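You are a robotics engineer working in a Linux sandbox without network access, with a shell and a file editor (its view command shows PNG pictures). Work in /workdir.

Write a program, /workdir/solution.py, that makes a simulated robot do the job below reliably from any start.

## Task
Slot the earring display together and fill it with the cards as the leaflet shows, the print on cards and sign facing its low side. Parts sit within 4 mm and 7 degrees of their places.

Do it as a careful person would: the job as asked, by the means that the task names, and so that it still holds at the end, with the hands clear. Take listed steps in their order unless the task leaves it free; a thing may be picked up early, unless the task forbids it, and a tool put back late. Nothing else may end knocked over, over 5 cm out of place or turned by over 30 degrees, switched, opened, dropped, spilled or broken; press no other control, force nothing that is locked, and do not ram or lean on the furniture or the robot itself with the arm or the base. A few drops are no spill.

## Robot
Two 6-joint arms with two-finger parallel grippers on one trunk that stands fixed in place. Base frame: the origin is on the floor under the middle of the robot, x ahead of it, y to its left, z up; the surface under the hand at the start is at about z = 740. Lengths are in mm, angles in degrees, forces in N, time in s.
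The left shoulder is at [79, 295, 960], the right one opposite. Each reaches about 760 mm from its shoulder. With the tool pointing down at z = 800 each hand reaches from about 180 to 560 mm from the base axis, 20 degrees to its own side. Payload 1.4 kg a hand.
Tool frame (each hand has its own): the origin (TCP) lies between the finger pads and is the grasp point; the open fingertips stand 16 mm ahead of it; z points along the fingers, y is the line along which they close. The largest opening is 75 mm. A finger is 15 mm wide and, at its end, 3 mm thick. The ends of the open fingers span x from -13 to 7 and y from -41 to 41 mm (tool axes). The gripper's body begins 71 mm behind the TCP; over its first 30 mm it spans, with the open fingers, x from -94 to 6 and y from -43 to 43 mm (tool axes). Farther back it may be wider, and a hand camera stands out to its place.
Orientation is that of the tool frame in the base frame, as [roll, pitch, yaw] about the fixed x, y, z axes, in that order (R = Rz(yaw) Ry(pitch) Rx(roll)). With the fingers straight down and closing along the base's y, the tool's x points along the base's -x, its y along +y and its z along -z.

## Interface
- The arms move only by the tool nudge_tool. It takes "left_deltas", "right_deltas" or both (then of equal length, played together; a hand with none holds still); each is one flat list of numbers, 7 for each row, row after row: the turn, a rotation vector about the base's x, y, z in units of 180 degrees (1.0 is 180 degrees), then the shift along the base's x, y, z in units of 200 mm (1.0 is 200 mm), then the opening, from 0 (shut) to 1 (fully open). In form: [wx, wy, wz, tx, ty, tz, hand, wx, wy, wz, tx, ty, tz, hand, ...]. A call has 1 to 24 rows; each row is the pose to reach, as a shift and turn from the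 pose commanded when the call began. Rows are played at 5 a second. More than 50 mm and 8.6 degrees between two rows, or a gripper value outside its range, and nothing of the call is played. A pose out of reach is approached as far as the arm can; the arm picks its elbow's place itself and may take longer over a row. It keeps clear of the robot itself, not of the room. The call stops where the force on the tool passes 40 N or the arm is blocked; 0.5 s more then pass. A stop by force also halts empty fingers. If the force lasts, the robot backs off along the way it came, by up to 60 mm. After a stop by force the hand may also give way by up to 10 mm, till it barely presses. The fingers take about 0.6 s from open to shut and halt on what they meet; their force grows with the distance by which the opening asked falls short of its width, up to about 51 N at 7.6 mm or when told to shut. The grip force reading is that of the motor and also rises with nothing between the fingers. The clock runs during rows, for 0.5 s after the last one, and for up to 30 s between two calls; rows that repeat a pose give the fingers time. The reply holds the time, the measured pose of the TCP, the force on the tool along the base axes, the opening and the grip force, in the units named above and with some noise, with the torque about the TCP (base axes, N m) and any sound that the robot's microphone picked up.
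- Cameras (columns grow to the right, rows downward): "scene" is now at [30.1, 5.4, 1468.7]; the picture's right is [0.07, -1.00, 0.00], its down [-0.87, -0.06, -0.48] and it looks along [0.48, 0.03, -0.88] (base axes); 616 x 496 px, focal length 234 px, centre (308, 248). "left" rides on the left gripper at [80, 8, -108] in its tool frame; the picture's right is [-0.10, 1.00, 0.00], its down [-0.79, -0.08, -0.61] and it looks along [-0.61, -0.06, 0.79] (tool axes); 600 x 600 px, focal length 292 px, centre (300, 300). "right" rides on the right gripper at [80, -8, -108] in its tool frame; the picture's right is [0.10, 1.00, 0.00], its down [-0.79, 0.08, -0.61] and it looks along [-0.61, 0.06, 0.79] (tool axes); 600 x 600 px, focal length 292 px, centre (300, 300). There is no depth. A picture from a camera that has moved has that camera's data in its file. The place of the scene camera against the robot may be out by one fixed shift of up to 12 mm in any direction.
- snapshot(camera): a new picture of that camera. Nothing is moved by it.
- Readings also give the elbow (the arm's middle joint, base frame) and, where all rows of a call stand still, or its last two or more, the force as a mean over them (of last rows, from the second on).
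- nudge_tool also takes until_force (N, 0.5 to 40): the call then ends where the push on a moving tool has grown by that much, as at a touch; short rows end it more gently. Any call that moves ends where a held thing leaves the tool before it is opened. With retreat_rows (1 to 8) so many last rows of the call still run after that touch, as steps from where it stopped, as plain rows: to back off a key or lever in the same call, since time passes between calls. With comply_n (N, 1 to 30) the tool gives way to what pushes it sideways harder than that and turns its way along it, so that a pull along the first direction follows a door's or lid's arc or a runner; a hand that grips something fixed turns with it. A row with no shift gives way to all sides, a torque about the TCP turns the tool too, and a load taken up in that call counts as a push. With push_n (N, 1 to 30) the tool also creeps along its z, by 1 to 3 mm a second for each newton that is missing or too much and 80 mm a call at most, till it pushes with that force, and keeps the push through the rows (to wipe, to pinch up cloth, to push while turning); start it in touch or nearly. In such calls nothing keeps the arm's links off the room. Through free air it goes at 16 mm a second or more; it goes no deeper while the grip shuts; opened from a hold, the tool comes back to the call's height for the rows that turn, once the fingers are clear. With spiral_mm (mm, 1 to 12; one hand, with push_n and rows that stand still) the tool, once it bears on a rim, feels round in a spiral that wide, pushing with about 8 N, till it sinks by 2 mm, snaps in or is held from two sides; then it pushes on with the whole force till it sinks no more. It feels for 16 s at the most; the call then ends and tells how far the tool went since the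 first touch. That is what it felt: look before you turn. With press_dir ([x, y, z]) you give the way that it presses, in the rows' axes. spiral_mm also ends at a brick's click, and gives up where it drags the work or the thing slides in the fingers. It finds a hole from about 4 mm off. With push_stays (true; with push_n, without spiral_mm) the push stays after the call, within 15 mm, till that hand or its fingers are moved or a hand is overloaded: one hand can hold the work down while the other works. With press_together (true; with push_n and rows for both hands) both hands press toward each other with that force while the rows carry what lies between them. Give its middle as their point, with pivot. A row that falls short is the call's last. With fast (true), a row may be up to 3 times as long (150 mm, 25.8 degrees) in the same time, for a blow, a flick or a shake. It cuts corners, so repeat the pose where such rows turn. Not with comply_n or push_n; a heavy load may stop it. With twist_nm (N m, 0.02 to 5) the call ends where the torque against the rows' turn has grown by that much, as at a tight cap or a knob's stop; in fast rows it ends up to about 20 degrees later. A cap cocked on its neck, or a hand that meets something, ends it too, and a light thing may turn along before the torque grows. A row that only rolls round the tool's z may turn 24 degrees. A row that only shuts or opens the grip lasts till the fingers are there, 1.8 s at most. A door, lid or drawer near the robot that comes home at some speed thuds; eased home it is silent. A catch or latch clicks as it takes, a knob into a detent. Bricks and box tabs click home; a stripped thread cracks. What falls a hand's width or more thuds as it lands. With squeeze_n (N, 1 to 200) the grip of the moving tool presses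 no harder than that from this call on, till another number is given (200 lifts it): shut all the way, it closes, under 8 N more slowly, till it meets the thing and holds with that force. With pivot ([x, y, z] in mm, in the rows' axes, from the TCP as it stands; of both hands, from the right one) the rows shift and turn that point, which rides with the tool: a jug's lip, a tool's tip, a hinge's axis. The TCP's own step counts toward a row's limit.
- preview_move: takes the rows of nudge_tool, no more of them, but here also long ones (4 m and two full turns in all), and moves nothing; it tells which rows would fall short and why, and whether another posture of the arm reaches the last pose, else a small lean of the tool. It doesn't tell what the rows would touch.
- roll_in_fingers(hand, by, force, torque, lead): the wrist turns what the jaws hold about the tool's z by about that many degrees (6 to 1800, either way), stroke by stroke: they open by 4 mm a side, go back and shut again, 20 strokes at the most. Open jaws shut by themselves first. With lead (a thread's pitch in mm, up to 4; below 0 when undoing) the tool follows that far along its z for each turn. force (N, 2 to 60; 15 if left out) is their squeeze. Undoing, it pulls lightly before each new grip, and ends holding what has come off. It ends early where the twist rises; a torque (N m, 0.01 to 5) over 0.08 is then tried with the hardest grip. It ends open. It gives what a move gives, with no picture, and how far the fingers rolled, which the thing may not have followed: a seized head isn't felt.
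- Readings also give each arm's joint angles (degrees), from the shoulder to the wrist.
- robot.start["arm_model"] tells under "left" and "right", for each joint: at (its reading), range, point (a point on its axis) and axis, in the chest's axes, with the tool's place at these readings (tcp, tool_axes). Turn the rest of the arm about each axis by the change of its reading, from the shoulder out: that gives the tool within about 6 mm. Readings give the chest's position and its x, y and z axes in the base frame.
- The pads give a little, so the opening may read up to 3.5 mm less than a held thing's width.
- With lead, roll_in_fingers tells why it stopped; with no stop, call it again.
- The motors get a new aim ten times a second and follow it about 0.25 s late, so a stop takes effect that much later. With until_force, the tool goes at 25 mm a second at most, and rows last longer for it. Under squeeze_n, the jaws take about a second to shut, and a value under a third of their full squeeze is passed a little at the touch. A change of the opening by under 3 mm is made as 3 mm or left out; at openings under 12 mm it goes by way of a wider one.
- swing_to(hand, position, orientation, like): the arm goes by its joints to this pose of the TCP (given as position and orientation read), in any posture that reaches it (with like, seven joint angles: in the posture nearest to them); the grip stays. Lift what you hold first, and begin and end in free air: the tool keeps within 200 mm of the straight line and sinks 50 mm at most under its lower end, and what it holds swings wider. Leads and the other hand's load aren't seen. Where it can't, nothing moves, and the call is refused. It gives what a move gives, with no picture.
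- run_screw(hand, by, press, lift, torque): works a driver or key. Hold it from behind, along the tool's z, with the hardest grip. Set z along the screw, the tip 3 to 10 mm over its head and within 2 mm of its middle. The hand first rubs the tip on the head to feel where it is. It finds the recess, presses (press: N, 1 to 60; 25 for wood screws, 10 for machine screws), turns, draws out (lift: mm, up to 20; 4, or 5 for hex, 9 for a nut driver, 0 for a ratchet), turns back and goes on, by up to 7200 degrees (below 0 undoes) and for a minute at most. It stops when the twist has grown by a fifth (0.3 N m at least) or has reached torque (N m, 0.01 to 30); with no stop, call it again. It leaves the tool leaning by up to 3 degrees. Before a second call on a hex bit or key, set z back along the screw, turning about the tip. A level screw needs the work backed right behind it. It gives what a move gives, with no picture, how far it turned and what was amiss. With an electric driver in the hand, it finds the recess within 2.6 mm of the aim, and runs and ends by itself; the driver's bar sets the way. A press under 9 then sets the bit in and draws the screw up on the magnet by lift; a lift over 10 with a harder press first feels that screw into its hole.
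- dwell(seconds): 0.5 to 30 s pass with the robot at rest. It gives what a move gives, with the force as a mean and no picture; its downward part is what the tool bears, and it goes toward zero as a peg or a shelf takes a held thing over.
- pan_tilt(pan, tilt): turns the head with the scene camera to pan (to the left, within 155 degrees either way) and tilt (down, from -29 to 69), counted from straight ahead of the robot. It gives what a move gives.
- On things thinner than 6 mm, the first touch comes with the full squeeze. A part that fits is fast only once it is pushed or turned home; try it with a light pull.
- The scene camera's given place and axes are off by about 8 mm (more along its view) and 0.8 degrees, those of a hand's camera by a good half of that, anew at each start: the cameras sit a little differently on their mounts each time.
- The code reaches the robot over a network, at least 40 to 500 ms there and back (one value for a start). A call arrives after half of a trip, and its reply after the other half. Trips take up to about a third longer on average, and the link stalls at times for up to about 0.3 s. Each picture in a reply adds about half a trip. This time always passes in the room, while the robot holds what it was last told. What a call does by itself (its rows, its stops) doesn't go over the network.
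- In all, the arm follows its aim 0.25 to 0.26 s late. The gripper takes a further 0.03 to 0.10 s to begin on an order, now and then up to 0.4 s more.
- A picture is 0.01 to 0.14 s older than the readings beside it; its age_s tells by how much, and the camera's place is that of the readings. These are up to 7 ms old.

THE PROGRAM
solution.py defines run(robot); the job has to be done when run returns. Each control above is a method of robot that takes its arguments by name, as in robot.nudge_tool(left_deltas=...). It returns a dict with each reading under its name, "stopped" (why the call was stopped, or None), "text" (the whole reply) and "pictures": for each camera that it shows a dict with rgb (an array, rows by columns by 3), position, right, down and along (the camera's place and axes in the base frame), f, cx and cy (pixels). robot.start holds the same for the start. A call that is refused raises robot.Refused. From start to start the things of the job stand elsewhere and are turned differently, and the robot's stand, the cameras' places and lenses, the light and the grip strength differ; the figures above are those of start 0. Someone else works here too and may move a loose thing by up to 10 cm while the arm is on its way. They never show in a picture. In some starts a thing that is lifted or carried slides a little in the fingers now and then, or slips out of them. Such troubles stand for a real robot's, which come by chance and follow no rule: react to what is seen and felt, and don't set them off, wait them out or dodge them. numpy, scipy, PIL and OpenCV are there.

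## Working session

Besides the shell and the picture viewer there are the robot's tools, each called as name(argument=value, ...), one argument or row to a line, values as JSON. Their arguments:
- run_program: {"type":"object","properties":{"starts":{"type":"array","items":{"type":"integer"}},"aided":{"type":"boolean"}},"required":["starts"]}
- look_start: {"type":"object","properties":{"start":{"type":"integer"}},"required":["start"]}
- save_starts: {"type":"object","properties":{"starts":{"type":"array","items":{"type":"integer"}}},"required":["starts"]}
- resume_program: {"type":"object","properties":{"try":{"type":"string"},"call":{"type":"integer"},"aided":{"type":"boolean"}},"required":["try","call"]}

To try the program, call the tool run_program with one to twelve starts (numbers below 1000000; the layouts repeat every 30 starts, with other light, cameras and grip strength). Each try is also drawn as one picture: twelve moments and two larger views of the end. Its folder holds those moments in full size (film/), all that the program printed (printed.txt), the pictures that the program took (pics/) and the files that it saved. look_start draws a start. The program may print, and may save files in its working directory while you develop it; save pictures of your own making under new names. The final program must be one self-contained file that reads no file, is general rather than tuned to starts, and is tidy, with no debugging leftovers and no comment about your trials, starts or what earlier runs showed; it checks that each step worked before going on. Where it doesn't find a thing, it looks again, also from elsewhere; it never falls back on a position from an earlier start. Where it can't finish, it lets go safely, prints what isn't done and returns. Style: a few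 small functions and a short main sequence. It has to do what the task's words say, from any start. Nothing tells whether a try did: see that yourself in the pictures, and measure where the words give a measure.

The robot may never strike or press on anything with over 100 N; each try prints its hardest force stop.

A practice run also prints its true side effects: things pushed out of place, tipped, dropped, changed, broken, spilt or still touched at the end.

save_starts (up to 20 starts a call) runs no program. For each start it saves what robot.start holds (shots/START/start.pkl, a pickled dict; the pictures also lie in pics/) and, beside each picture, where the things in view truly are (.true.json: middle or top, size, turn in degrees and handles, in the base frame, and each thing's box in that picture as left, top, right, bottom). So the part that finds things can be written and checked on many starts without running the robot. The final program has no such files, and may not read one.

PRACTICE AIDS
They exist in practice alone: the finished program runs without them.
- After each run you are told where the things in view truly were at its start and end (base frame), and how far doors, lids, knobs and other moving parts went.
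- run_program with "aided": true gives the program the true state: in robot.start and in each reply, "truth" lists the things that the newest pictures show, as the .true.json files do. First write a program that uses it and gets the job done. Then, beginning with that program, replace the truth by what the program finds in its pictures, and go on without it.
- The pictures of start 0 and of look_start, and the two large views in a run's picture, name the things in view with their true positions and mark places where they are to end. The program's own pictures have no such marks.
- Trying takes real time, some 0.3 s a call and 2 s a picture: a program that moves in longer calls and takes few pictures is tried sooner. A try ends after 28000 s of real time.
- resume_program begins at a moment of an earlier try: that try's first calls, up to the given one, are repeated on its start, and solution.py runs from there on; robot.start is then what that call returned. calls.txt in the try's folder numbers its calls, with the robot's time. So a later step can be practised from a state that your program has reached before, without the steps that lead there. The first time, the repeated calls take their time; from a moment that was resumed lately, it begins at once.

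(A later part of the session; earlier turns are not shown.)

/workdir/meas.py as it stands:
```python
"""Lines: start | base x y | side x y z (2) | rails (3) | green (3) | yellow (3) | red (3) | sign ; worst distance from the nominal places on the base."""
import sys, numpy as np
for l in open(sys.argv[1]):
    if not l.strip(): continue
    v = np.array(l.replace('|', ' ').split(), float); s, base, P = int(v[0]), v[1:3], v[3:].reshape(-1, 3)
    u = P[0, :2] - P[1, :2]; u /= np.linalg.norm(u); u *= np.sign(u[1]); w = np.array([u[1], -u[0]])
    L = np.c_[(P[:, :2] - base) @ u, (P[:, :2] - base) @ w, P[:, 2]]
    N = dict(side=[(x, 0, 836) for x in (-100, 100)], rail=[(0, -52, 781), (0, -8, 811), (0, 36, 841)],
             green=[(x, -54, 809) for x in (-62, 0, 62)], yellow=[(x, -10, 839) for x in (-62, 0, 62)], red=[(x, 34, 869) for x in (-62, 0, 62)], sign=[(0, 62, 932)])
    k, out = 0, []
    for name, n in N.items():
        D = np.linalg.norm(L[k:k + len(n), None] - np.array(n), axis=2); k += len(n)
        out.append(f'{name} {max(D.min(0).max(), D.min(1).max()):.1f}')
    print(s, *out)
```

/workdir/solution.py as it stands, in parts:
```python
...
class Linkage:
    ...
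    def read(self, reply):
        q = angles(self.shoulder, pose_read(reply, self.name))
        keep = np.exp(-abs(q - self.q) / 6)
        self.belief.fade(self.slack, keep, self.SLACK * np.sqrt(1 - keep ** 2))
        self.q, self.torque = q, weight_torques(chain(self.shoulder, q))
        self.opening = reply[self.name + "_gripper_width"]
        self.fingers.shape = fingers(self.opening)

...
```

```bash
cd /workdir && rm -rf runs/*/pics; df -h . | tail -1; grep -nE "open\(|pickle|np\.load|imwrite|\bstart [0-9]|TODO|debug|DEBUG" solution.py | head; python3 -c "import ast;ast.parse(open('solution.py').read())"; sed -n 1,40p solution.py; tail -80 solution.py
```

```text
/dev/vda        252G  2.5G   79G   4% /
"""Slots the earring display together and fills it with its cards.

Every thing is a shape whose place is held in one Kalman filter, together with the errors of the
arms and cameras. Each picture corrects the filter where the shapes' edges are found in it.
Lengths are in mm, angles in degrees.
"""
import contextlib
import itertools
import re
from collections import namedtuple

import cv2
import numpy as np
from numpy.linalg import inv, norm
from scipy.optimize import linear_sum_assignment
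from scipy.spatial.transform import Rotation

RAD = np.pi / 180


class Trouble(Exception):
    """A step that could not be done."""


# ---------------------------------------------------------------- geometry

def pose(x=0.0, y=0.0, z=0.0, rx=0.0, ry=0.0, rz=0.0):
    """4 x 4 pose from a shift and a rotation vector."""
    M = np.eye(4)
    M[:3, :3] = cv2.Rodrigues(np.array([rx, ry, rz], float) * RAD)[0]
    M[:3, 3] = x, y, z
    return M


def unpose(M):
    return np.r_[M[:3, 3], cv2.Rodrigues(M[:3, :3])[0].ravel() / RAD]


def heading(M):
    return np.arctan2(M[1, 0], M[0, 0]) / RAD
                shift = self.holder_shift(self.base.pose, self.solids(*self.group(self.holder)))
                if shift[:2, 3].any():
                    self.draw_holder(shift)
            elif left == 1 and norm(self.drawn) > 38 and not any(arm.held for arm in self.arms):
                self.draw_holder(pose(*unit(self.drawn) * 22 - self.drawn))
            self.fit_in(*self.next_card(colour))

    def set_sign(self):
        self.mend()
        if self.sign not in self.seats:
            self.fit_in(self.sign, Seat(SIGN, self.sides, pose(POST_NOTCH[0], 0, POST_NOTCH[1])))
        self.true_up(self.sign, (2.0, 2.3))

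    def check(self):
        """Look the display over from both hands till every part has been seen in its place, and take them away."""
        self.unseen = list(self.seats)
        for arm in self.arms:
            for rail in self.rails[::2]:
                self.behold(arm, rail, self.seats[rail], elsewhere=True)
            for part in self.unseen if arm is self.right else ():
                self.behold(arm, part, self.seats[part], elsewhere=True)
            self.mend()
            self.park()

    def build(self):
        """The steps after the base, in their order; each does what is left of it."""
        self.set_sides()
        self.set_rails()
        for colour in CARD_COLOURS:
            self.set_cards(colour)
        if self.lost:
            self.lost = []
            raise Trouble("a card is missing")
        self.set_sign()
        self.check()

    def persist(self, step):
        """Do a step; after a mishap, put things in order and go on with it.

        A fallen card that cannot be got at is left till the holder is empty, when there is more room.
        """
        mishaps, progress = 0, len(self.seats)
        while True:
            try:
                if mishaps:
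                    self.recover()
                return step()
            except Trouble:
                mishaps, progress = 1 if len(self.seats) > progress else mishaps + 1, max(progress, len(self.seats))
                cards = [part for part in self.astray() if part.shape is CARD and part.parent is self.floor]
                if mishaps > 6 and cards and len(self.group(self.holder)) > 1:
                    self.lost, mishaps = self.lost + cards, 1
                if mishaps > 11:
                    raise

    def give_up(self):
        """Lay down what the hands hold, and take them away."""
        for arm in self.arms:
            with contextlib.suppress(Trouble, self.robot.Refused):
                self.get_clear(arm)
                if arm.held:
                    self.lay_down(arm)
            with contextlib.suppress(Trouble, self.robot.Refused):
                self.travel(arm, arm.rest)

    def undone(self):
        parts = self.sides + self.rails + self.cards + [self.sign]
        return [part.name for part in parts if part not in self.seats or not self.seats[part].holds(part)]


def run(robot):
    display = Display(robot)
    try:
        for step in (display.survey, display.set_base, display.build):
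            display.persist(step)
    except (Trouble, robot.Refused) as trouble:
        print(f"Stopped, as {trouble}.")
        display.give_up()
    if display.undone():
        print("Not in place:", ", ".join(display.undone()))
```

run_program(
  starts=[170,171,172,173,174,175,176,177,178,179,180,181],
)

```text
start 170: the program ran to its end; ended at 2138 s after 1375 calls; force stops 0; side effects: none; picture: runs/053_start170/film.png
truly, at the start (base frame, mm): display base middle [511.0, -50.0, 751.0], turned -86.0 degrees; stepped side middle [439.0, -311.0, 834.0], turned -96.0 degrees; stepped side middle [434.0, -363.0, 834.0], turned -96.0 degrees; slotted rail middle [287.0, 202.0, 749.0], turned 86.0 degrees; slotted rail middle [285.0, -42.0, 749.0], turned -83.0 degrees; slotted rail middle [348.0, -27.0, 749.0], turned -90.0 degrees; green earring card middle [505.0, 222.0, 775.0], turned -121.0 degrees; green earring card middle [489.0, 309.0, 775.0], turned -121.0 degrees; green earring card middle [521.0, 136.0, 775.0], turned -121.0 degrees; yellow earring card middle [422.0, 195.0, 775.0], turned -121.0 degrees; yellow earring card middle [589.0, 249.0, 775.0], turned -121.0 degrees; yellow earring card middle [539.0, 279.0, 775.0], turned -121.0 degrees; red earring card middle [555.0, 193.0, 775.0], turned -121.0 degrees; red earring card middle [472.0, 166.0, 775.0], turned -121.0 degrees; red earring card middle [455.0, 252.0, 775.0], turned -121.0 degrees; blue sign middle [444.0, -260.0, 768.0], turned 174.0 degrees
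truly, at the end (base frame, mm): display base middle [393.0, -73.0, 751.0], turned -86.0 degrees; stepped side middle [386.0, 25.0, 836.0], turned -86.0 degrees; stepped side middle [400.0, -173.0, 836.0], turned -86.0 degrees; slotted rail middle [429.0, -72.0, 842.0], turned 94.0 degrees; slotted rail middle [385.0, -74.0, 811.0], turned -86.0 degrees; slotted rail middle [341.0, -77.0, 781.0], turned -86.0 degrees; green earring card middle [337.0, -77.0, 809.0], turned -86.0 degrees; green earring card middle [333.0, -15.0, 809.0], turned -86.0 degrees; green earring card middle [343.0, -138.0, 809.0], turned -86.0 degrees; yellow earring card middle [390.0, -137.0, 839.0], turned -86.0 degrees; yellow earring card middle [383.0, -74.0, 839.0], turned -86.0 degrees; yellow earring card middle [377.0, -12.0, 839.0], turned -86.0 degrees; red earring card middle [425.0, -11.0, 871.0], turned -86.0 degrees; red earring card middle [425.0, -72.0, 870.0], turned -86.0 degrees; red earring card middle [429.0, -133.0, 869.0], turned -86.0 degrees; blue sign middle [455.0, -68.0, 932.0], turned -86.0 degrees

start 171: the program ran to its end; ended at 1861 s after 1203 calls; force stops 0; side effects: none; picture: runs/053_start171/film.png
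truly, at the start (base frame, mm): display base middle [455.0, -122.0, 751.0], turned -8.0 degrees; stepped side middle [486.0, -381.0, 834.0], turned -84.0 degrees; stepped side middle [491.0, -432.0, 834.0], turned -84.0 degrees; slotted rail middle [223.0, 114.0, 749.0], turned 102.0 degrees; slotted rail middle [233.0, -169.0, 749.0], turned -94.0 degrees; slotted rail middle [287.0, 21.0, 749.0], turned -87.0 degrees; green earring card middle [407.0, 179.0, 775.0], turned -90.0 degrees; green earring card middle [350.0, 246.0, 775.0], turned -90.0 degrees; green earring card middle [465.0, 113.0, 775.0], turned -90.0 degrees; yellow earring card middle [349.0, 114.0, 775.0], turned -90.0 degrees; yellow earring card middle [466.0, 245.0, 775.0], turned -90.0 degrees; yellow earring card middle [408.0, 245.0, 775.0], turned -90.0 degrees; red earring card middle [465.0, 179.0, 775.0], turned -90.0 degrees; red earring card middle [407.0, 113.0, 775.0], turned -90.0 degrees; red earring card middle [349.0, 180.0, 775.0], turned -90.0 degrees; blue sign middle [481.0, -329.0, 768.0], turned -174.0 degrees
truly, at the end (base frame, mm): display base middle [400.0, -152.0, 751.0], turned -80.0 degrees; stepped side middle [382.0, -54.0, 836.0], turned -80.0 degrees; stepped side middle [417.0, -252.0, 836.0], turned -80.0 degrees; slotted rail middle [348.0, -161.0, 781.0], turned 100.0 degrees; slotted rail middle [435.0, -146.0, 841.0], turned -80.0 degrees; slotted rail middle [392.0, -154.0, 811.0], turned -80.0 degrees; green earring card middle [356.0, -223.0, 809.0], turned -80.0 degrees; green earring card middle [346.0, -161.0, 809.0], turned -80.0 degrees; green earring card middle [333.0, -100.0, 809.0], turned -80.0 degrees; yellow earring card middle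 [398.0, -215.0, 839.0], turned -80.0 degrees; yellow earring card middle [377.0, -93.0, 839.0], turned -80.0 degrees; yellow earring card middle [389.0, -154.0, 839.0], turned -80.0 degrees; red earring card middle [423.0, -85.0, 869.0], turned -80.0 degrees; red earring card middle [446.0, -207.0, 869.0], turned -80.0 degrees; red earring card middle [435.0, -146.0, 869.0], turned -80.0 degrees; blue sign middle [461.0, -142.0, 932.0], turned -80.0 degrees

start 172: the program ran to its end; ended at 1834 s after 1059 calls; force stops 0; side effects: none; picture: runs/053_start172/film.png
truly, at the start (base frame, mm): display base middle [407.0, -73.0, 751.0], turned 83.0 degrees; stepped side middle [363.0, -312.0, 834.0], turned -85.0 degrees; stepped side middle [367.0, -364.0, 834.0], turned -85.0 degrees; slotted rail middle [267.0, 301.0, 749.0], turned 67.0 degrees; slotted rail middle [183.0, -130.0, 749.0], turned 101.0 degrees; slotted rail middle [262.0, 53.0, 749.0], turned -84.0 degrees; green earring card middle [454.0, 200.0, 775.0], turned -108.0 degrees; green earring card middle [420.0, 281.0, 775.0], turned -108.0 degrees; green earring card middle [488.0, 119.0, 775.0], turned -108.0 degrees; yellow earring card middle [378.0, 155.0, 775.0], turned -108.0 degrees; yellow earring card middle [530.0, 244.0, 775.0], turned -108.0 degrees; yellow earring card middle [475.0, 262.0, 775.0], turned -108.0 degrees; red earring card middle [509.0, 181.0, 775.0], turned -108.0 degrees; red earring card middle [433.0, 137.0, 775.0], turned -108.0 degrees; red earring card middle [399.0, 218.0, 775.0], turned -108.0 degrees; blue sign middle [359.0, -260.0, 768.0], turned -175.0 degrees
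truly, at the end (base frame, mm): display base middle [388.0, -89.0, 751.0], turned 86.0 degrees; stepped side middle [395.0, 10.0, 836.0], turned -94.0 degrees; stepped side middle [382.0, -188.0, 836.0], turned -94.0 degrees; slotted rail middle [380.0, -89.0, 811.0], turned -94.0 degrees; slotted rail middle [336.0, -85.0, 781.0], turned 86.0 degrees; slotted rail middle [424.0, -92.0, 841.0], turned -94.0 degrees; green earring card middle [336.0, -85.0, 809.0], turned -94.0 degrees; green earring card middle [337.0, -23.0, 809.0], turned -94.0 degrees; green earring card middle [328.0, -147.0, 809.0], turned -94.0 degrees; yellow earring card middle [373.0, -151.0, 839.0], turned -94.0 degrees; yellow earring card middle [376.0, -88.0, 839.0], turned -94.0 degrees; yellow earring card middle [380.0, -26.0, 839.0], turned -94.0 degrees; red earring card middle [424.0, -29.0, 869.0], turned -94.0 degrees; red earring card middle [420.0, -91.0, 869.0], turned -94.0 degrees; red earring card middle [416.0, -154.0, 869.0], turned -94.0 degrees; blue sign middle [450.0, -92.0, 932.0], turned -94.0 degrees

start 173: the program ran to its end; ended at 1994 s after 1071 calls; force stops 0; side effects: none; picture: runs/053_start173/film.png
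truly, at the start (base frame, mm): display base middle [403.0, -82.0, 751.0], turned -177.0 degrees; stepped side middle [433.0, -387.0, 834.0], turned -91.0 degrees; stepped side middle [432.0, -439.0, 834.0], turned -91.0 degrees; slotted rail middle [198.0, 161.0, 749.0], turned -91.0 degrees; slotted rail middle [185.0, -142.0, 749.0], turned 80.0 degrees; slotted rail middle [246.0, 221.0, 749.0], turned 91.0 degrees; green earring card middle [383.0, 196.0, 775.0], turned -94.0 degrees; green earring card middle [330.0, 266.0, 775.0], turned -94.0 degrees; green earring card middle [436.0, 126.0, 775.0], turned -94.0 degrees; yellow earring card middle [320.0, 135.0, 775.0], turned -94.0 degrees; yellow earring card middle [446.0, 258.0, 775.0], turned -94.0 degrees; yellow earring card middle [388.0, 262.0, 775.0], turned -94.0 degrees; red earring card middle [441.0, 192.0, 775.0], turned -94.0 degrees; red earring card middle [378.0, 130.0, 775.0], turned -94.0 degrees; red earring card middle [325.0, 201.0, 775.0], turned -94.0 degrees; blue sign middle [434.0, -335.0, 768.0], turned 179.0 degrees
truly, at the end (base frame, mm): display base middle [407.0, -127.0, 751.0], turned -94.0 degrees; stepped side middle [414.0, -28.0, 836.0], turned -94.0 degrees; stepped side middle [400.0, -225.0, 836.0], turned -94.0 degrees; slotted rail middle [355.0, -123.0, 781.0], turned -94.0 degrees; slotted rail middle [399.0, -126.0, 811.0], turned 86.0 degrees; slotted rail middle [443.0, -129.0, 841.0], turned 86.0 degrees; green earring card middle [350.0, -184.0, 809.0], turned -94.0 degrees; green earring card middle [355.0, -122.0, 809.0], turned -94.0 degrees; green earring card middle [360.0, -61.0, 809.0], turned -94.0 degrees; yellow earring card middle [393.0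, -188.0, 839.0], turned -94.0 degrees; yellow earring card middle [401.0, -63.0, 839.0], turned -94.0 degrees; yellow earring card middle [395.0, -126.0, 839.0], turned -94.0 degrees; red earring card middle [447.0, -67.0, 869.0], turned -94.0 degrees; red earring card middle [443.0, -129.0, 869.0], turned -94.0 degrees; red earring card middle [436.0, -190.0, 869.0], turned -94.0 degrees; blue sign middle [469.0, -130.0, 932.0], turned -94.0 degrees

start 174: the program ran to its end; ended at 1744 s after 1055 calls; force stops 1, the hardest at 40 N; side effects: none; picture: runs/053_start174/film.png
truly, at the start (base frame, mm): display base middle [469.0, 56.0, 751.0], turned -89.0 degrees; stepped side middle [459.0, -227.0, 834.0], turned -79.0 degrees; stepped side middle [468.0, -278.0, 834.0], turned -79.0 degrees; slotted rail middle [292.0, 311.0, 749.0], turned -90.0 degrees; slotted rail middle [588.0, 20.0, 749.0], turned 91.0 degrees; slotted rail middle [348.0, 151.0, 749.0], turned -92.0 degrees; green earring card middle [532.0, 319.0, 775.0], turned -82.0 degrees; green earring card middle [465.0, 376.0, 775.0], turned -82.0 degrees; green earring card middle [598.0, 261.0, 775.0], turned -82.0 degrees; yellow earring card middle [483.0, 245.0, 775.0], turned -82.0 degrees; yellow earring card middle [580.0, 392.0, 775.0], turned -82.0 degrees; yellow earring card middle [523.0, 384.0, 775.0], turned -82.0 degrees; red earring card middle [589.0, 326.0, 775.0], turned -82.0 degrees; red earring card middle [541.0, 253.0, 775.0], turned -82.0 degrees; red earring card middle [474.0, 311.0, 775.0], turned -82.0 degrees; blue sign middle [449.0, -175.0, 768.0], turned -169.0 degrees
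truly, at the end (base frame, mm): display base middle [375.0, 7.0, 751.0], turned -93.0 degrees; stepped side middle [380.0, 107.0, 836.0], turned -93.0 degrees; stepped side middle [369.0, -91.0, 836.0], turned -93.0 degrees; slotted rail middle [410.0, 6.0, 841.0], turned 87.0 degrees; slotted rail middle [323.0, 10.0, 781.0], turned 87.0 degrees; slotted rail middle [367.0, 8.0, 811.0], turned 87.0 degrees; green earring card middle [322.0, 10.0, 809.0], turned -93.0 degrees; green earring card middle [315.0, -52.0, 809.0], turned -93.0 degrees; green earring card middle [321.0, 72.0, 809.0], turned -93.0 degrees; yellow earring card middle [364.0, 8.0, 839.0], turned -93.0 degrees; yellow earring card middle [367.0, 70.0, 839.0], turned -93.0 degrees; yellow earring card middle [359.0, -54.0, 839.0], turned -93.0 degrees; red earring card middle [406.0, 7.0, 869.0], turned -93.0 degrees; red earring card middle [413.0, 68.0, 869.0], turned -93.0 degrees; red earring card middle [403.0, -55.0, 869.0], turned -93.0 degrees; blue sign middle [437.0, 5.0, 932.0], turned -93.0 degrees

start 175: the program ran to its end; ended at 3236 s after 2040 calls; force stops 0; side effects: none; picture: runs/053_start175/film.png
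truly, at the start (base frame, mm): display base middle [477.0, -23.0, 751.0], turned -39.0 degrees; stepped side middle [452.0, -281.0, 834.0], turned -96.0 degrees; stepped side middle [447.0, -332.0, 834.0], turned -96.0 degrees; slotted rail middle [258.0, 240.0, 749.0], turned -90.0 degrees; slotted rail middle [243.0, -28.0, 749.0], turned 100.0 degrees; slotted rail middle [308.0, 101.0, 749.0], turned -90.0 degrees; green earring card middle [507.0, 279.0, 775.0], turned -87.0 degrees; green earring card middle [446.0, 342.0, 775.0], turned -87.0 degrees; green earring card middle [568.0, 215.0, 775.0], turned -87.0 degrees; yellow earring card middle [452.0, 210.0, 775.0], turned -87.0 degrees; yellow earring card middle [562.0, 347.0, 775.0], turned -87.0 degrees; yellow earring card middle [504.0, 344.0, 775.0], turned -87.0 degrees; red earring card middle [565.0, 281.0, 775.0], turned -87.0 degrees; red earring card middle [510.0, 213.0, 775.0], turned -87.0 degrees; red earring card middle [449.0, 276.0, 775.0], turned -87.0 degrees; blue sign middle [457.0, -229.0, 768.0], turned 174.0 degrees
truly, at the end (base frame, mm): display base middle [384.0, -43.0, 751.0], turned -87.0 degrees; stepped side middle [379.0, 56.0, 836.0], turned -87.0 degrees; stepped side middle [389.0, -142.0, 836.0], turned -87.0 degrees; slotted rail middle [376.0, -43.0, 811.0], turned -87.0 degrees; slotted rail middle [420.0, -41.0, 841.0], turned 93.0 degrees; slotted rail middle [332.0, -45.0, 781.0], turned 93.0 degrees; green earring card middle [327.0, 17.0, 809.0], turned -87.0 degrees; green earring card middle [328.0, -46.0, 809.0], turned -87.0 degrees; green earring card middle [335.0, -107.0, 809.0], turned -87.0 degrees; yellow earring card middle [375.0, -104.0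, 839.0], turned -87.0 degrees; yellow earring card middle [371.0, 19.0, 839.0], turned -87.0 degrees; yellow earring card middle [372.0, -42.0, 839.0], turned -87.0 degrees; red earring card middle [413.0, 21.0, 869.0], turned -87.0 degrees; red earring card middle [416.0, -41.0, 869.0], turned -87.0 degrees; red earring card middle [419.0, -102.0, 869.0], turned -87.0 degrees; blue sign middle [446.0, -37.0, 932.0], turned -87.0 degrees

start 176: the program ran to its end; ended at 2288 s after 1120 calls; force stops 0; side effects: none; picture: runs/053_start176/film.png
truly, at the start (base frame, mm): display base middle [523.0, -181.0, 751.0], turned -1.0 degrees; stepped side middle [435.0, -387.0, 834.0], turned -99.0 degrees; stepped side middle [427.0, -438.0, 834.0], turned -99.0 degrees; slotted rail middle [271.0, 106.0, 749.0], turned -79.0 degrees; slotted rail middle [329.0, -166.0, 749.0], turned -116.0 degrees; slotted rail middle [339.0, 102.0, 749.0], turned 87.0 degrees; green earring card middle [501.0, 182.0, 775.0], turned -87.0 degrees; green earring card middle [440.0, 245.0, 775.0], turned -87.0 degrees; green earring card middle [562.0, 119.0, 775.0], turned -87.0 degrees; yellow earring card middle [446.0, 113.0, 775.0], turned -87.0 degrees; yellow earring card middle [555.0, 251.0, 775.0], turned -87.0 degrees; yellow earring card middle [497.0, 248.0, 775.0], turned -87.0 degrees; red earring card middle [559.0, 185.0, 775.0], turned -87.0 degrees; red earring card middle [504.0, 116.0, 775.0], turned -87.0 degrees; red earring card middle [443.0, 179.0, 775.0], turned -87.0 degrees; blue sign middle [443.0, -336.0, 768.0], turned 171.0 degrees
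truly, at the end (base frame, mm): display base middle [371.0, -143.0, 751.0], turned -78.0 degrees; stepped side middle [351.0, -46.0, 836.0], turned -78.0 degrees; stepped side middle [392.0, -242.0, 836.0], turned -78.0 degrees; slotted rail middle [363.0, -145.0, 811.0], turned -78.0 degrees; slotted rail middle [320.0, -154.0, 781.0], turned -78.0 degrees; slotted rail middle [407.0, -137.0, 841.0], turned 102.0 degrees; green earring card middle [303.0, -94.0, 809.0], turned -78.0 degrees; green earring card middle [316.0, -154.0, 809.0], turned -78.0 degrees; green earring card middle [329.0, -215.0, 809.0], turned -78.0 degrees; yellow earring card middle [372.0, -206.0, 839.0], turned -78.0 degrees; yellow earring card middle [359.0, -146.0, 839.0], turned -78.0 degrees; yellow earring card middle [347.0, -85.0, 839.0], turned -78.0 degrees; red earring card middle [415.0, -199.0, 869.0], turned -78.0 degrees; red earring card middle [390.0, -77.0, 869.0], turned -78.0 degrees; red earring card middle [403.0, -138.0, 869.0], turned -78.0 degrees; blue sign middle [431.0, -130.0, 932.0], turned -78.0 degrees

start 177: the program ran to its end; ended at 1818 s after 992 calls; force stops 0; side effects: none; picture: runs/053_start177/film.png
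truly, at the start (base frame, mm): display base middle [455.0, -83.0, 751.0], turned 3.0 degrees; stepped side middle [479.0, -269.0, 834.0], turned -88.0 degrees; stepped side middle [481.0, -321.0, 834.0], turned -88.0 degrees; slotted rail middle [571.0, 177.0, 749.0], turned 97.0 degrees; slotted rail middle [222.0, -120.0, 749.0], turned -95.0 degrees; slotted rail middle [274.0, 6.0, 749.0], turned -88.0 degrees; green earring card middle [402.0, 210.0, 775.0], turned -89.0 degrees; green earring card middle [342.0, 275.0, 775.0], turned -89.0 degrees; green earring card middle [462.0, 146.0, 775.0], turned -89.0 degrees; yellow earring card middle [346.0, 143.0, 775.0], turned -89.0 degrees; yellow earring card middle [458.0, 278.0, 775.0], turned -89.0 degrees; yellow earring card middle [400.0, 276.0, 775.0], turned -89.0 degrees; red earring card middle [460.0, 212.0, 775.0], turned -89.0 degrees; red earring card middle [404.0, 144.0, 775.0], turned -89.0 degrees; red earring card middle [344.0, 209.0, 775.0], turned -89.0 degrees; blue sign middle [477.0, -217.0, 768.0], turned -178.0 degrees
truly, at the end (base frame, mm): display base middle [402.0, -36.0, 751.0], turned 73.0 degrees; stepped side middle [431.0, 59.0, 836.0], turned -107.0 degrees; stepped side middle [372.0, -130.0, 836.0], turned -107.0 degrees; slotted rail middle [352.0, -20.0, 781.0], turned 73.0 degrees; slotted rail middle [394.0, -33.0, 811.0], turned -107.0 degrees; slotted rail middle [436.0, -46.0, 841.0], turned -107.0 degrees; green earring card middle [350.0, -19.0, 809.0], turned -107.0 degrees; green earring card middle [368.0, 40.0, 809.0], turned -107.0 degrees; green earring card middle [333.0, -79.0, 809.0], turned -107.0 degrees; yellow earring card middle [372.0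, -92.0, 839.0], turned -107.0 degrees; yellow earring card middle [412.0, 27.0, 839.0], turned -107.0 degrees; yellow earring card middle [390.0, -32.0, 839.0], turned -107.0 degrees; red earring card middle [418.0, -105.0, 869.0], turned -107.0 degrees; red earring card middle [433.0, -46.0, 869.0], turned -107.0 degrees; red earring card middle [451.0, 14.0, 869.0], turned -107.0 degrees; blue sign middle [460.0, -56.0, 932.0], turned -107.0 degrees

start 178: the program ran to its end; ended at 1684 s after 1083 calls; force stops 0; side effects: none; picture: runs/053_start178/film.png
truly, at the start (base frame, mm): display base middle [475.0, 14.0, 751.0], turned -96.0 degrees; stepped side middle [489.0, -213.0, 834.0], turned -89.0 degrees; stepped side middle [490.0, -265.0, 834.0], turned -89.0 degrees; slotted rail middle [342.0, 126.0, 749.0], turned -90.0 degrees; slotted rail middle [289.0, 26.0, 749.0], turned -91.0 degrees; slotted rail middle [285.0, 338.0, 749.0], turned 85.0 degrees; green earring card middle [566.0, 296.0, 775.0], turned -73.0 degrees; green earring card middle [492.0, 342.0, 775.0], turned -73.0 degrees; green earring card middle [641.0, 250.0, 775.0], turned -73.0 degrees; yellow earring card middle [530.0, 216.0, 775.0], turned -73.0 degrees; yellow earring card middle [603.0, 376.0, 775.0], turned -73.0 degrees; yellow earring card middle [547.0, 359.0, 775.0], turned -73.0 degrees; red earring card middle [622.0, 313.0, 775.0], turned -73.0 degrees; red earring card middle [586.0, 233.0, 775.0], turned -73.0 degrees; red earring card middle [511.0, 279.0, 775.0], turned -73.0 degrees; blue sign middle [488.0, -161.0, 768.0], turned -179.0 degrees
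truly, at the end (base frame, mm): display base middle [365.0, 1.0, 751.0], turned -96.0 degrees; stepped side middle [375.0, 100.0, 836.0], turned -96.0 degrees; stepped side middle [354.0, -98.0, 836.0], turned -96.0 degrees; slotted rail middle [357.0, 2.0, 811.0], turned 84.0 degrees; slotted rail middle [401.0, -3.0, 841.0], turned 84.0 degrees; slotted rail middle [313.0, 7.0, 781.0], turned -96.0 degrees; green earring card middle [312.0, 8.0, 809.0], turned -96.0 degrees; green earring card middle [303.0, -54.0, 809.0], turned -96.0 degrees; green earring card middle [318.0, 69.0, 809.0], turned -96.0 degrees; yellow earring card middle [355.0, 2.0, 839.0], turned -96.0 degrees; yellow earring card middle [346.0, -59.0, 839.0], turned -96.0 degrees; yellow earring card middle [359.0, 65.0, 839.0], turned -96.0 degrees; red earring card middle [390.0, -64.0, 869.0], turned -96.0 degrees; red earring card middle [403.0, 59.0, 869.0], turned -96.0 degrees; red earring card middle [401.0, -2.0, 869.0], turned -96.0 degrees; blue sign middle [427.0, -4.0, 932.0], turned -96.0 degrees

start 179: the program ran to its end; ended at 2710 s after 1541 calls; force stops 0; side effects: none; picture: runs/053_start179/film.png
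truly, at the start (base frame, mm): display base middle [482.0, 22.0, 751.0], turned -3.0 degrees; stepped side middle [402.0, -210.0, 834.0], turned -76.0 degrees; stepped side middle [415.0, -260.0, 834.0], turned -76.0 degrees; slotted rail middle [565.0, 426.0, 749.0], turned -2.0 degrees; slotted rail middle [234.0, 118.0, 749.0], turned -84.0 degrees; slotted rail middle [329.0, 41.0, 749.0], turned -94.0 degrees; green earring card middle [449.0, 247.0, 775.0], turned -83.0 degrees; green earring card middle [383.0, 306.0, 775.0], turned -83.0 degrees; green earring card middle [514.0, 189.0, 775.0], turned -83.0 degrees; yellow earring card middle [399.0, 175.0, 775.0], turned -83.0 degrees; yellow earring card middle [498.0, 320.0, 775.0], turned -83.0 degrees; yellow earring card middle [441.0, 313.0, 775.0], turned -83.0 degrees; red earring card middle [506.0, 255.0, 775.0], turned -83.0 degrees; red earring card middle [457.0, 182.0, 775.0], turned -83.0 degrees; red earring card middle [391.0, 240.0, 775.0], turned -83.0 degrees; blue sign middle [389.0, -159.0, 768.0], turned -166.0 degrees
truly, at the end (base frame, mm): display base middle [344.0, -8.0, 751.0], turned -72.0 degrees; stepped side middle [314.0, 85.0, 836.0], turned -72.0 degrees; stepped side middle [375.0, -104.0, 836.0], turned -72.0 degrees; slotted rail middle [295.0, -24.0, 781.0], turned -72.0 degrees; slotted rail middle [337.0, -11.0, 811.0], turned -72.0 degrees; slotted rail middle [379.0, 2.0, 841.0], turned -72.0 degrees; green earring card middle [295.0, -24.0, 809.0], turned -72.0 degrees; green earring card middle [310.0, -84.0, 809.0], turned -72.0 degrees; green earring card middle [272.0, 33.0, 809.0], turned -72.0 degrees; yellow earring card middle [352.0, -71.0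, 839.0], turned -72.0 degrees; yellow earring card middle [333.0, -12.0, 839.0], turned -72.0 degrees; yellow earring card middle [314.0, 47.0, 839.0], turned -72.0 degrees; red earring card middle [356.0, 60.0, 869.0], turned -72.0 degrees; red earring card middle [375.0, 1.0, 869.0], turned -72.0 degrees; red earring card middle [394.0, -58.0, 869.0], turned -72.0 degrees; blue sign middle [403.0, 11.0, 932.0], turned -72.0 degrees

start 180: the program ran to its end; ended at 1875 s after 1188 calls; force stops 0; side effects: none; picture: runs/053_start180/film.png
truly, at the start (base frame, mm): display base middle [545.0, -68.0, 751.0], turned 180.0 degrees; stepped side middle [492.0, -315.0, 834.0], turned -119.0 degrees; stepped side middle [467.0, -361.0, 834.0], turned -119.0 degrees; slotted rail middle [368.0, 364.0, 749.0], turned 31.0 degrees; slotted rail middle [291.0, -85.0, 749.0], turned -82.0 degrees; slotted rail middle [366.0, -6.0, 749.0], turned -96.0 degrees; green earring card middle [510.0, 166.0, 775.0], turned -104.0 degrees; green earring card middle [471.0, 244.0, 775.0], turned -104.0 degrees; green earring card middle [550.0, 87.0, 775.0], turned -104.0 degrees; yellow earring card middle [438.0, 116.0, 775.0], turned -104.0 degrees; yellow earring card middle [583.0, 215.0, 775.0], turned -104.0 degrees; yellow earring card middle [527.0, 230.0, 775.0], turned -104.0 degrees; red earring card middle [567.0, 151.0, 775.0], turned -104.0 degrees; red earring card middle [494.0, 102.0, 775.0], turned -104.0 degrees; red earring card middle [454.0, 180.0, 775.0], turned -104.0 degrees; blue sign middle [517.0, -270.0, 768.0], turned 151.0 degrees
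truly, at the end (base frame, mm): display base middle [366.0, -71.0, 751.0], turned -115.0 degrees; stepped side middle [408.0, 19.0, 836.0], turned -115.0 degrees; stepped side middle [324.0, -161.0, 836.0], turned -115.0 degrees; slotted rail middle [319.0, -49.0, 781.0], turned -115.0 degrees; slotted rail middle [399.0, -86.0, 841.0], turned 65.0 degrees; slotted rail middle [359.0, -67.0, 811.0], turned -115.0 degrees; green earring card middle [343.0, 8.0, 809.0], turned -115.0 degrees; green earring card middle [316.0, -48.0, 809.0], turned -115.0 degrees; green earring card middle [293.0, -105.0, 809.0], turned -115.0 degrees; yellow earring card middle [329.0, -121.0, 839.0], turned -115.0 degrees; yellow earring card middle [385.0, -11.0, 839.0], turned -115.0 degrees; yellow earring card middle [355.0, -65.0, 839.0], turned -115.0 degrees; red earring card middle [369.0, -140.0, 869.0], turned -115.0 degrees; red earring card middle [396.0, -84.0, 869.0], turned -115.0 degrees; red earring card middle [423.0, -28.0, 869.0], turned -115.0 degrees; blue sign middle [422.0, -97.0, 932.0], turned -115.0 degrees

start 181: the program ran to its end; ended at 2359 s after 1322 calls; force stops 0; side effects: none; picture: runs/053_start181/film.png
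truly, at the start (base frame, mm): display base middle [543.0, -88.0, 751.0], turned -94.0 degrees; stepped side middle [436.0, -307.0, 834.0], turned -88.0 degrees; stepped side middle [438.0, -359.0, 834.0], turned -88.0 degrees; slotted rail middle [316.0, 239.0, 749.0], turned -105.0 degrees; slotted rail middle [282.0, -67.0, 749.0], turned -100.0 degrees; slotted rail middle [380.0, -58.0, 749.0], turned 112.0 degrees; green earring card middle [469.0, 202.0, 775.0], turned -92.0 degrees; green earring card middle [413.0, 269.0, 775.0], turned -92.0 degrees; green earring card middle [525.0, 134.0, 775.0], turned -92.0 degrees; yellow earring card middle [409.0, 138.0, 775.0], turned -92.0 degrees; yellow earring card middle [529.0, 266.0, 775.0], turned -92.0 degrees; yellow earring card middle [471.0, 268.0, 775.0], turned -92.0 degrees; red earring card middle [527.0, 200.0, 775.0], turned -92.0 degrees; red earring card middle [467.0, 136.0, 775.0], turned -92.0 degrees; red earring card middle [411.0, 204.0, 775.0], turned -92.0 degrees; blue sign middle [434.0, -256.0, 768.0], turned -178.0 degrees
truly, at the end (base frame, mm): display base middle [421.0, -102.0, 751.0], turned -94.0 degrees; stepped side middle [428.0, -1.0, 836.0], turned -94.0 degrees; stepped side middle [414.0, -201.0, 836.0], turned -94.0 degrees; slotted rail middle [369.0, -98.0, 781.0], turned 86.0 degrees; slotted rail middle [457.0, -103.0, 841.0], turned -94.0 degrees; slotted rail middle [413.0, -101.0, 811.0], turned 86.0 degrees; green earring card middle [360.0, -160.0, 809.0], turned -94.0 degrees; green earring card middle [367.0, -97.0, 809.0], turned -94.0 degrees; green earring card middle [369.0, -35.0, 809.0], turned -94.0 degrees; yellow earring card middle [404.0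, -162.0, 839.0], turned -94.0 degrees; yellow earring card middle [413.0, -38.0, 839.0], turned -94.0 degrees; yellow earring card middle [409.0, -100.0, 839.0], turned -94.0 degrees; red earring card middle [456.0, -104.0, 869.0], turned -94.0 degrees; red earring card middle [457.0, -41.0, 869.0], turned -94.0 degrees; red earring card middle [448.0, -165.0, 869.0], turned -94.0 degrees; blue sign middle [483.0, -105.0, 932.0], turned -94.0 degrees
```

```bash
cd /workdir && cat > t053.txt <<'E'
170|393 -73|386 25 836 400 -173 836|429 -72 842 385 -74 811 341 -77 781|337 -77 809 333 -15 809 343 -138 809|390 -137 839 383 -74 839 377 -12 839|425 -11 871 425 -72 870 429 -133 869|455 -68 932
171|400 -152|382 -54 836 417 -252 836|348 -161 781 435 -146 841 392 -154 811|356 -223 809 346 -161 809 333 -100 809|398 -215 839 377 -93 839 389 -154 839|423 -85 869 446 -207 869 435 -146 869|461 -142 932
172|388 -89|395 10 836 382 -188 836|380 -89 811 336 -85 781 424 -92 841|336 -85 809 337 -23 809 328 -147 809|373 -151 839 376 -88 839 380 -26 839|424 -29 869 420 -91 869 416 -154 869|450 -92 932
173|407 -127|414 -28 836 400 -225 836|355 -123 781 399 -126 811 443 -129 841|350 -184 809 355 -122 809 360 -61 809|393 -188 839 401 -63 839 395 -126 839|447 -67 869 443 -129 869 436 -190 869|469 -130 932
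174|375 7|380 107 836 369 -91 836|410 6 841 323 10 781 367 8 811|322 10 809 315 -52 809 321 72 809|364 8 839 367 70 839 359 -54 839|406 7 869 413 68 869 403 -55 869|437 5 932
175|384 -43|379 56 836 389 -142 836|376 -43 811 420 -41 841 332 -45 781|327 17 809 328 -46 809 335 -107 809|375 -104 839 371 19 839 372 -42 839|413 21 869 416 -41 869 419 -102 869|446 -37 932
176|371 -143|351 -46 836 392 -242 836|363 -145 811 320 -154 781 407 -137 841|303 -94 809 316 -154 809 329 -215 809|372 -206 839 359 -146 839 347 -85 839|415 -199 869 390 -77 869 403 -138 869|431 -130 932
177|402 -36|431 59 836 372 -130 836|352 -20 781 394 -33 811 436 -46 841|350 -19 809 368 40 809 333 -79 809|372 -92 839 412 27 839 390 -32 839|418 -105 869 433 -46 869 451 14 869|460 -56 932
178|365 1|375 100 836 354 -98 836|357 2 811 401 -3 841 313 7 781|312 8 809 303 -54 809 318 69 809|355 2 839 346 -59 839 359 65 839|390 -64 869 403 59 869 401 -2 869|427 -4 932
179|344 -8|314 85 836 375 -104 836|295 -24 781 337 -11 811 379 2 841|295 -24 809 310 -84 809 272 33 809|352 -71 839 333 -12 839 314 47 839|356 60 869 375 1 869 394 -58 869|403 11 932
180|366 -71|408 19 836 324 -161 836|319 -49 781 399 -86 841 359 -67 811|343 8 809 316 -48 809 293 -105 809|329 -121 839 385 -11 839 355 -65 839|369 -140 869 396 -84 869 423 -28 869|422 -97 932
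181|421 -102|428 -1 836 414 -201 836|369 -98 781 457 -103 841 413 -101 811|360 -160 809 367 -97 809 369 -35 809|404 -162 839 413 -38 839 409 -100 839|456 -104 869 457 -41 869 448 -165 869|483 -105 932
E
python3 meas.py t053.txt; for d in runs/053_*; do echo $d: $(cat $d/printed.txt | head -3) slips: $(grep -c "left the tool" $d/calls.txt); done; head -5 runs/053_start174/calls.txt | cut -c1-300; cmp solution.py final_052.py
```

```text
170 side 1.8 rail 1.8 green 2.1 yellow 3.0 red 3.9 sign 0.6
171 side 1.6 rail 0.8 green 3.1 yellow 3.0 red 1.7 sign 0.8
172 side 1.0 rail 0.6 green 2.1 yellow 2.1 red 2.1 sign 1.1
173 side 1.8 rail 0.6 green 2.5 yellow 2.0 red 2.1 sign 1.4
174 side 1.9 rail 1.4 green 3.5 yellow 2.6 red 3.5 sign 1.4
175 side 0.9 rail 0.6 green 2.1 yellow 2.6 red 2.4 sign 2.9
176 side 1.2 rail 1.6 green 2.5 yellow 2.4 red 3.0 sign 0.8
177 side 1.5 rail 0.8 green 1.2 yellow 2.7 red 2.2 sign 1.9
178 side 0.7 rail 0.6 green 2.0 yellow 2.9 red 2.4 sign 1.6
179 side 2.3 rail 1.3 green 2.5 yellow 1.8 red 2.0 sign 0.0
180 side 0.7 rail 0.7 green 2.2 yellow 2.6 red 2.2 sign 0.3
181 side 1.2 rail 1.5 green 2.8 yellow 2.9 red 2.9 sign 1.3
runs/053_start170: slips: 0
runs/053_start171: slips: 0
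runs/053_start172: slips: 0
runs/053_start173: slips: 0
runs/053_start174: slips: 0
runs/053_start175: slips: 0
runs/053_start176: slips: 0
runs/053_start177: slips: 0
runs/053_start178: slips: 0
runs/053_start179: slips: 0
runs/053_start180: slips: 0
runs/053_start181: slips: 0
1 4.9 s nudge_tool
2 10.4 s nudge_tool
3 14.3 s nudge_tool
4 15.6 s pan_tilt
5 15.7 s snapshot
```

View /workdir/runs/053_start170/film.png

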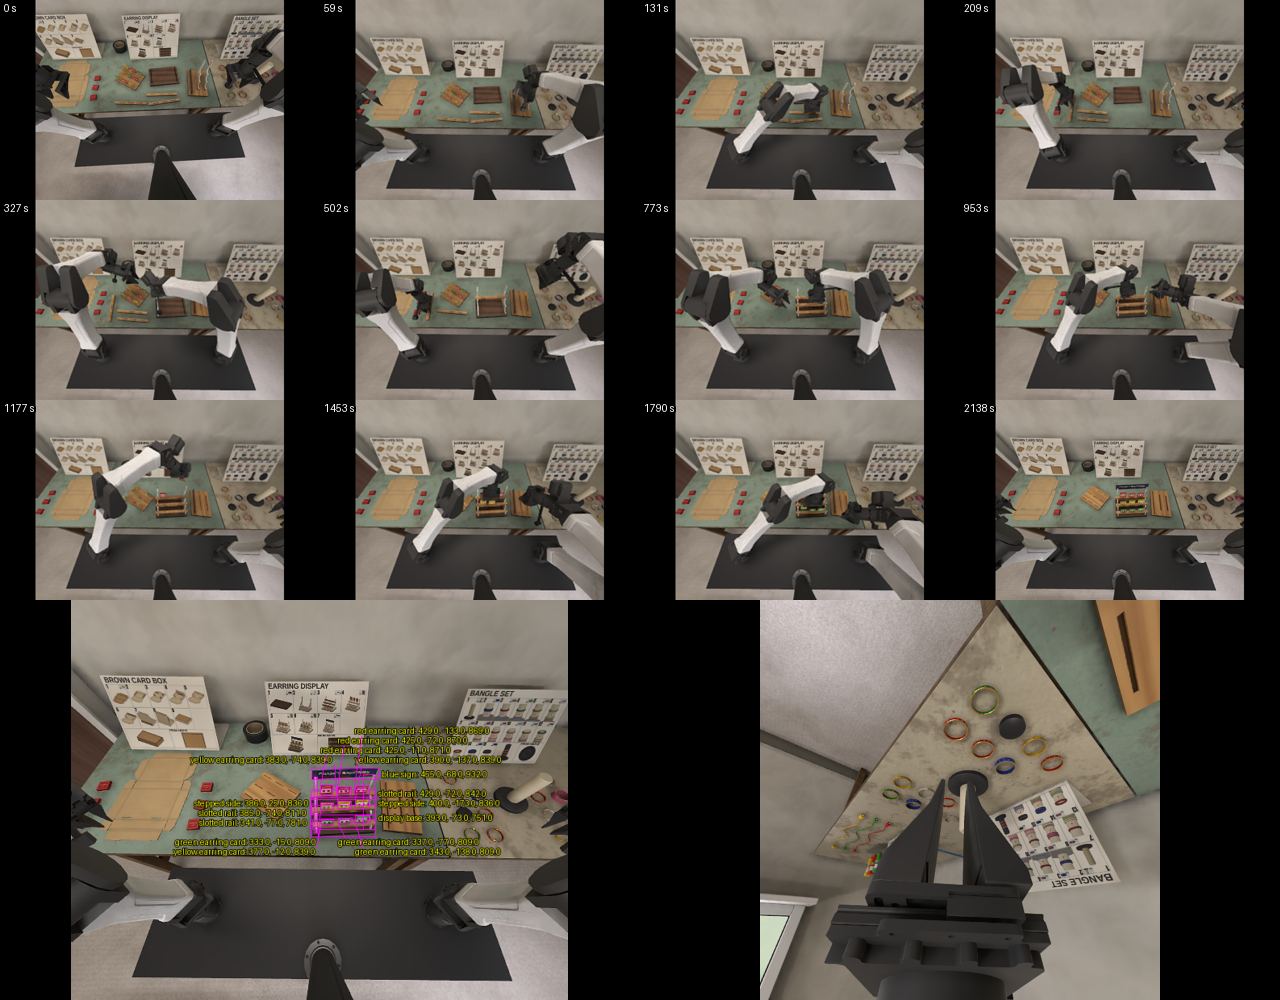

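```bash
cd /workdir && for s in 170 171 172 173 174 175 176 177 178 179 180 181; do echo == $s; awk '{ $1="";$2="";$3=""; print }' runs/053_start$s/calls.txt | cut -c1-150 | sort | uniq -c | sort -rn | head -12; done; ls runs/053_start174 runs/053_start174/pics | head -30; ls runs/053_start174/pics | wc -l
```

```text
== 170
    639    nudge_tool
    368    snapshot
    366    dwell
      2    pan_tilt
== 171
    547    nudge_tool
    328    snapshot
    326    dwell
      2    pan_tilt
== 172
    491    nudge_tool
    284    snapshot
    279    dwell
      5    pan_tilt
== 173
    493    nudge_tool
    289    snapshot
    283    dwell
      6    pan_tilt
== 174
    493    nudge_tool
    279    snapshot
    278    dwell
      3    pan_tilt
      2    swing_to
== 175
    860    nudge_tool
    582    dwell
    580    snapshot
     10    swing_to
      8    pan_tilt
== 176
    520    nudge_tool
    300    snapshot
    298    dwell
      2    pan_tilt
== 177
    476    nudge_tool
    258    snapshot
    256    dwell
      2    pan_tilt
== 178
    519    nudge_tool
    282    snapshot
    280    dwell
      2    pan_tilt
== 179
    739    nudge_tool
    397    snapshot
    395    dwell
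      6    pan_tilt
      3    swing_to
== 180
    562    nudge_tool
    313    snapshot
    311    dwell
      2    pan_tilt
== 181
    594    nudge_tool
    362    snapshot
    361    dwell
      3    pan_tilt
      2    swing_to
runs/053_start174:
calls.txt
film
film.png
pics
printed.txt
solution.py

runs/053_start174/pics:
000_left.json
000_left.png
000_right.json
000_right.png
000_scene.json
000_scene.png
007_scene.json
007_scene.png
012_left.json
012_left.png
016_left.json
016_left.png
020_left.json
020_left.png
024_left.json
024_left.png
032_right.json
032_right.png
037_right.json
037_right.png
041_right.json
564
```

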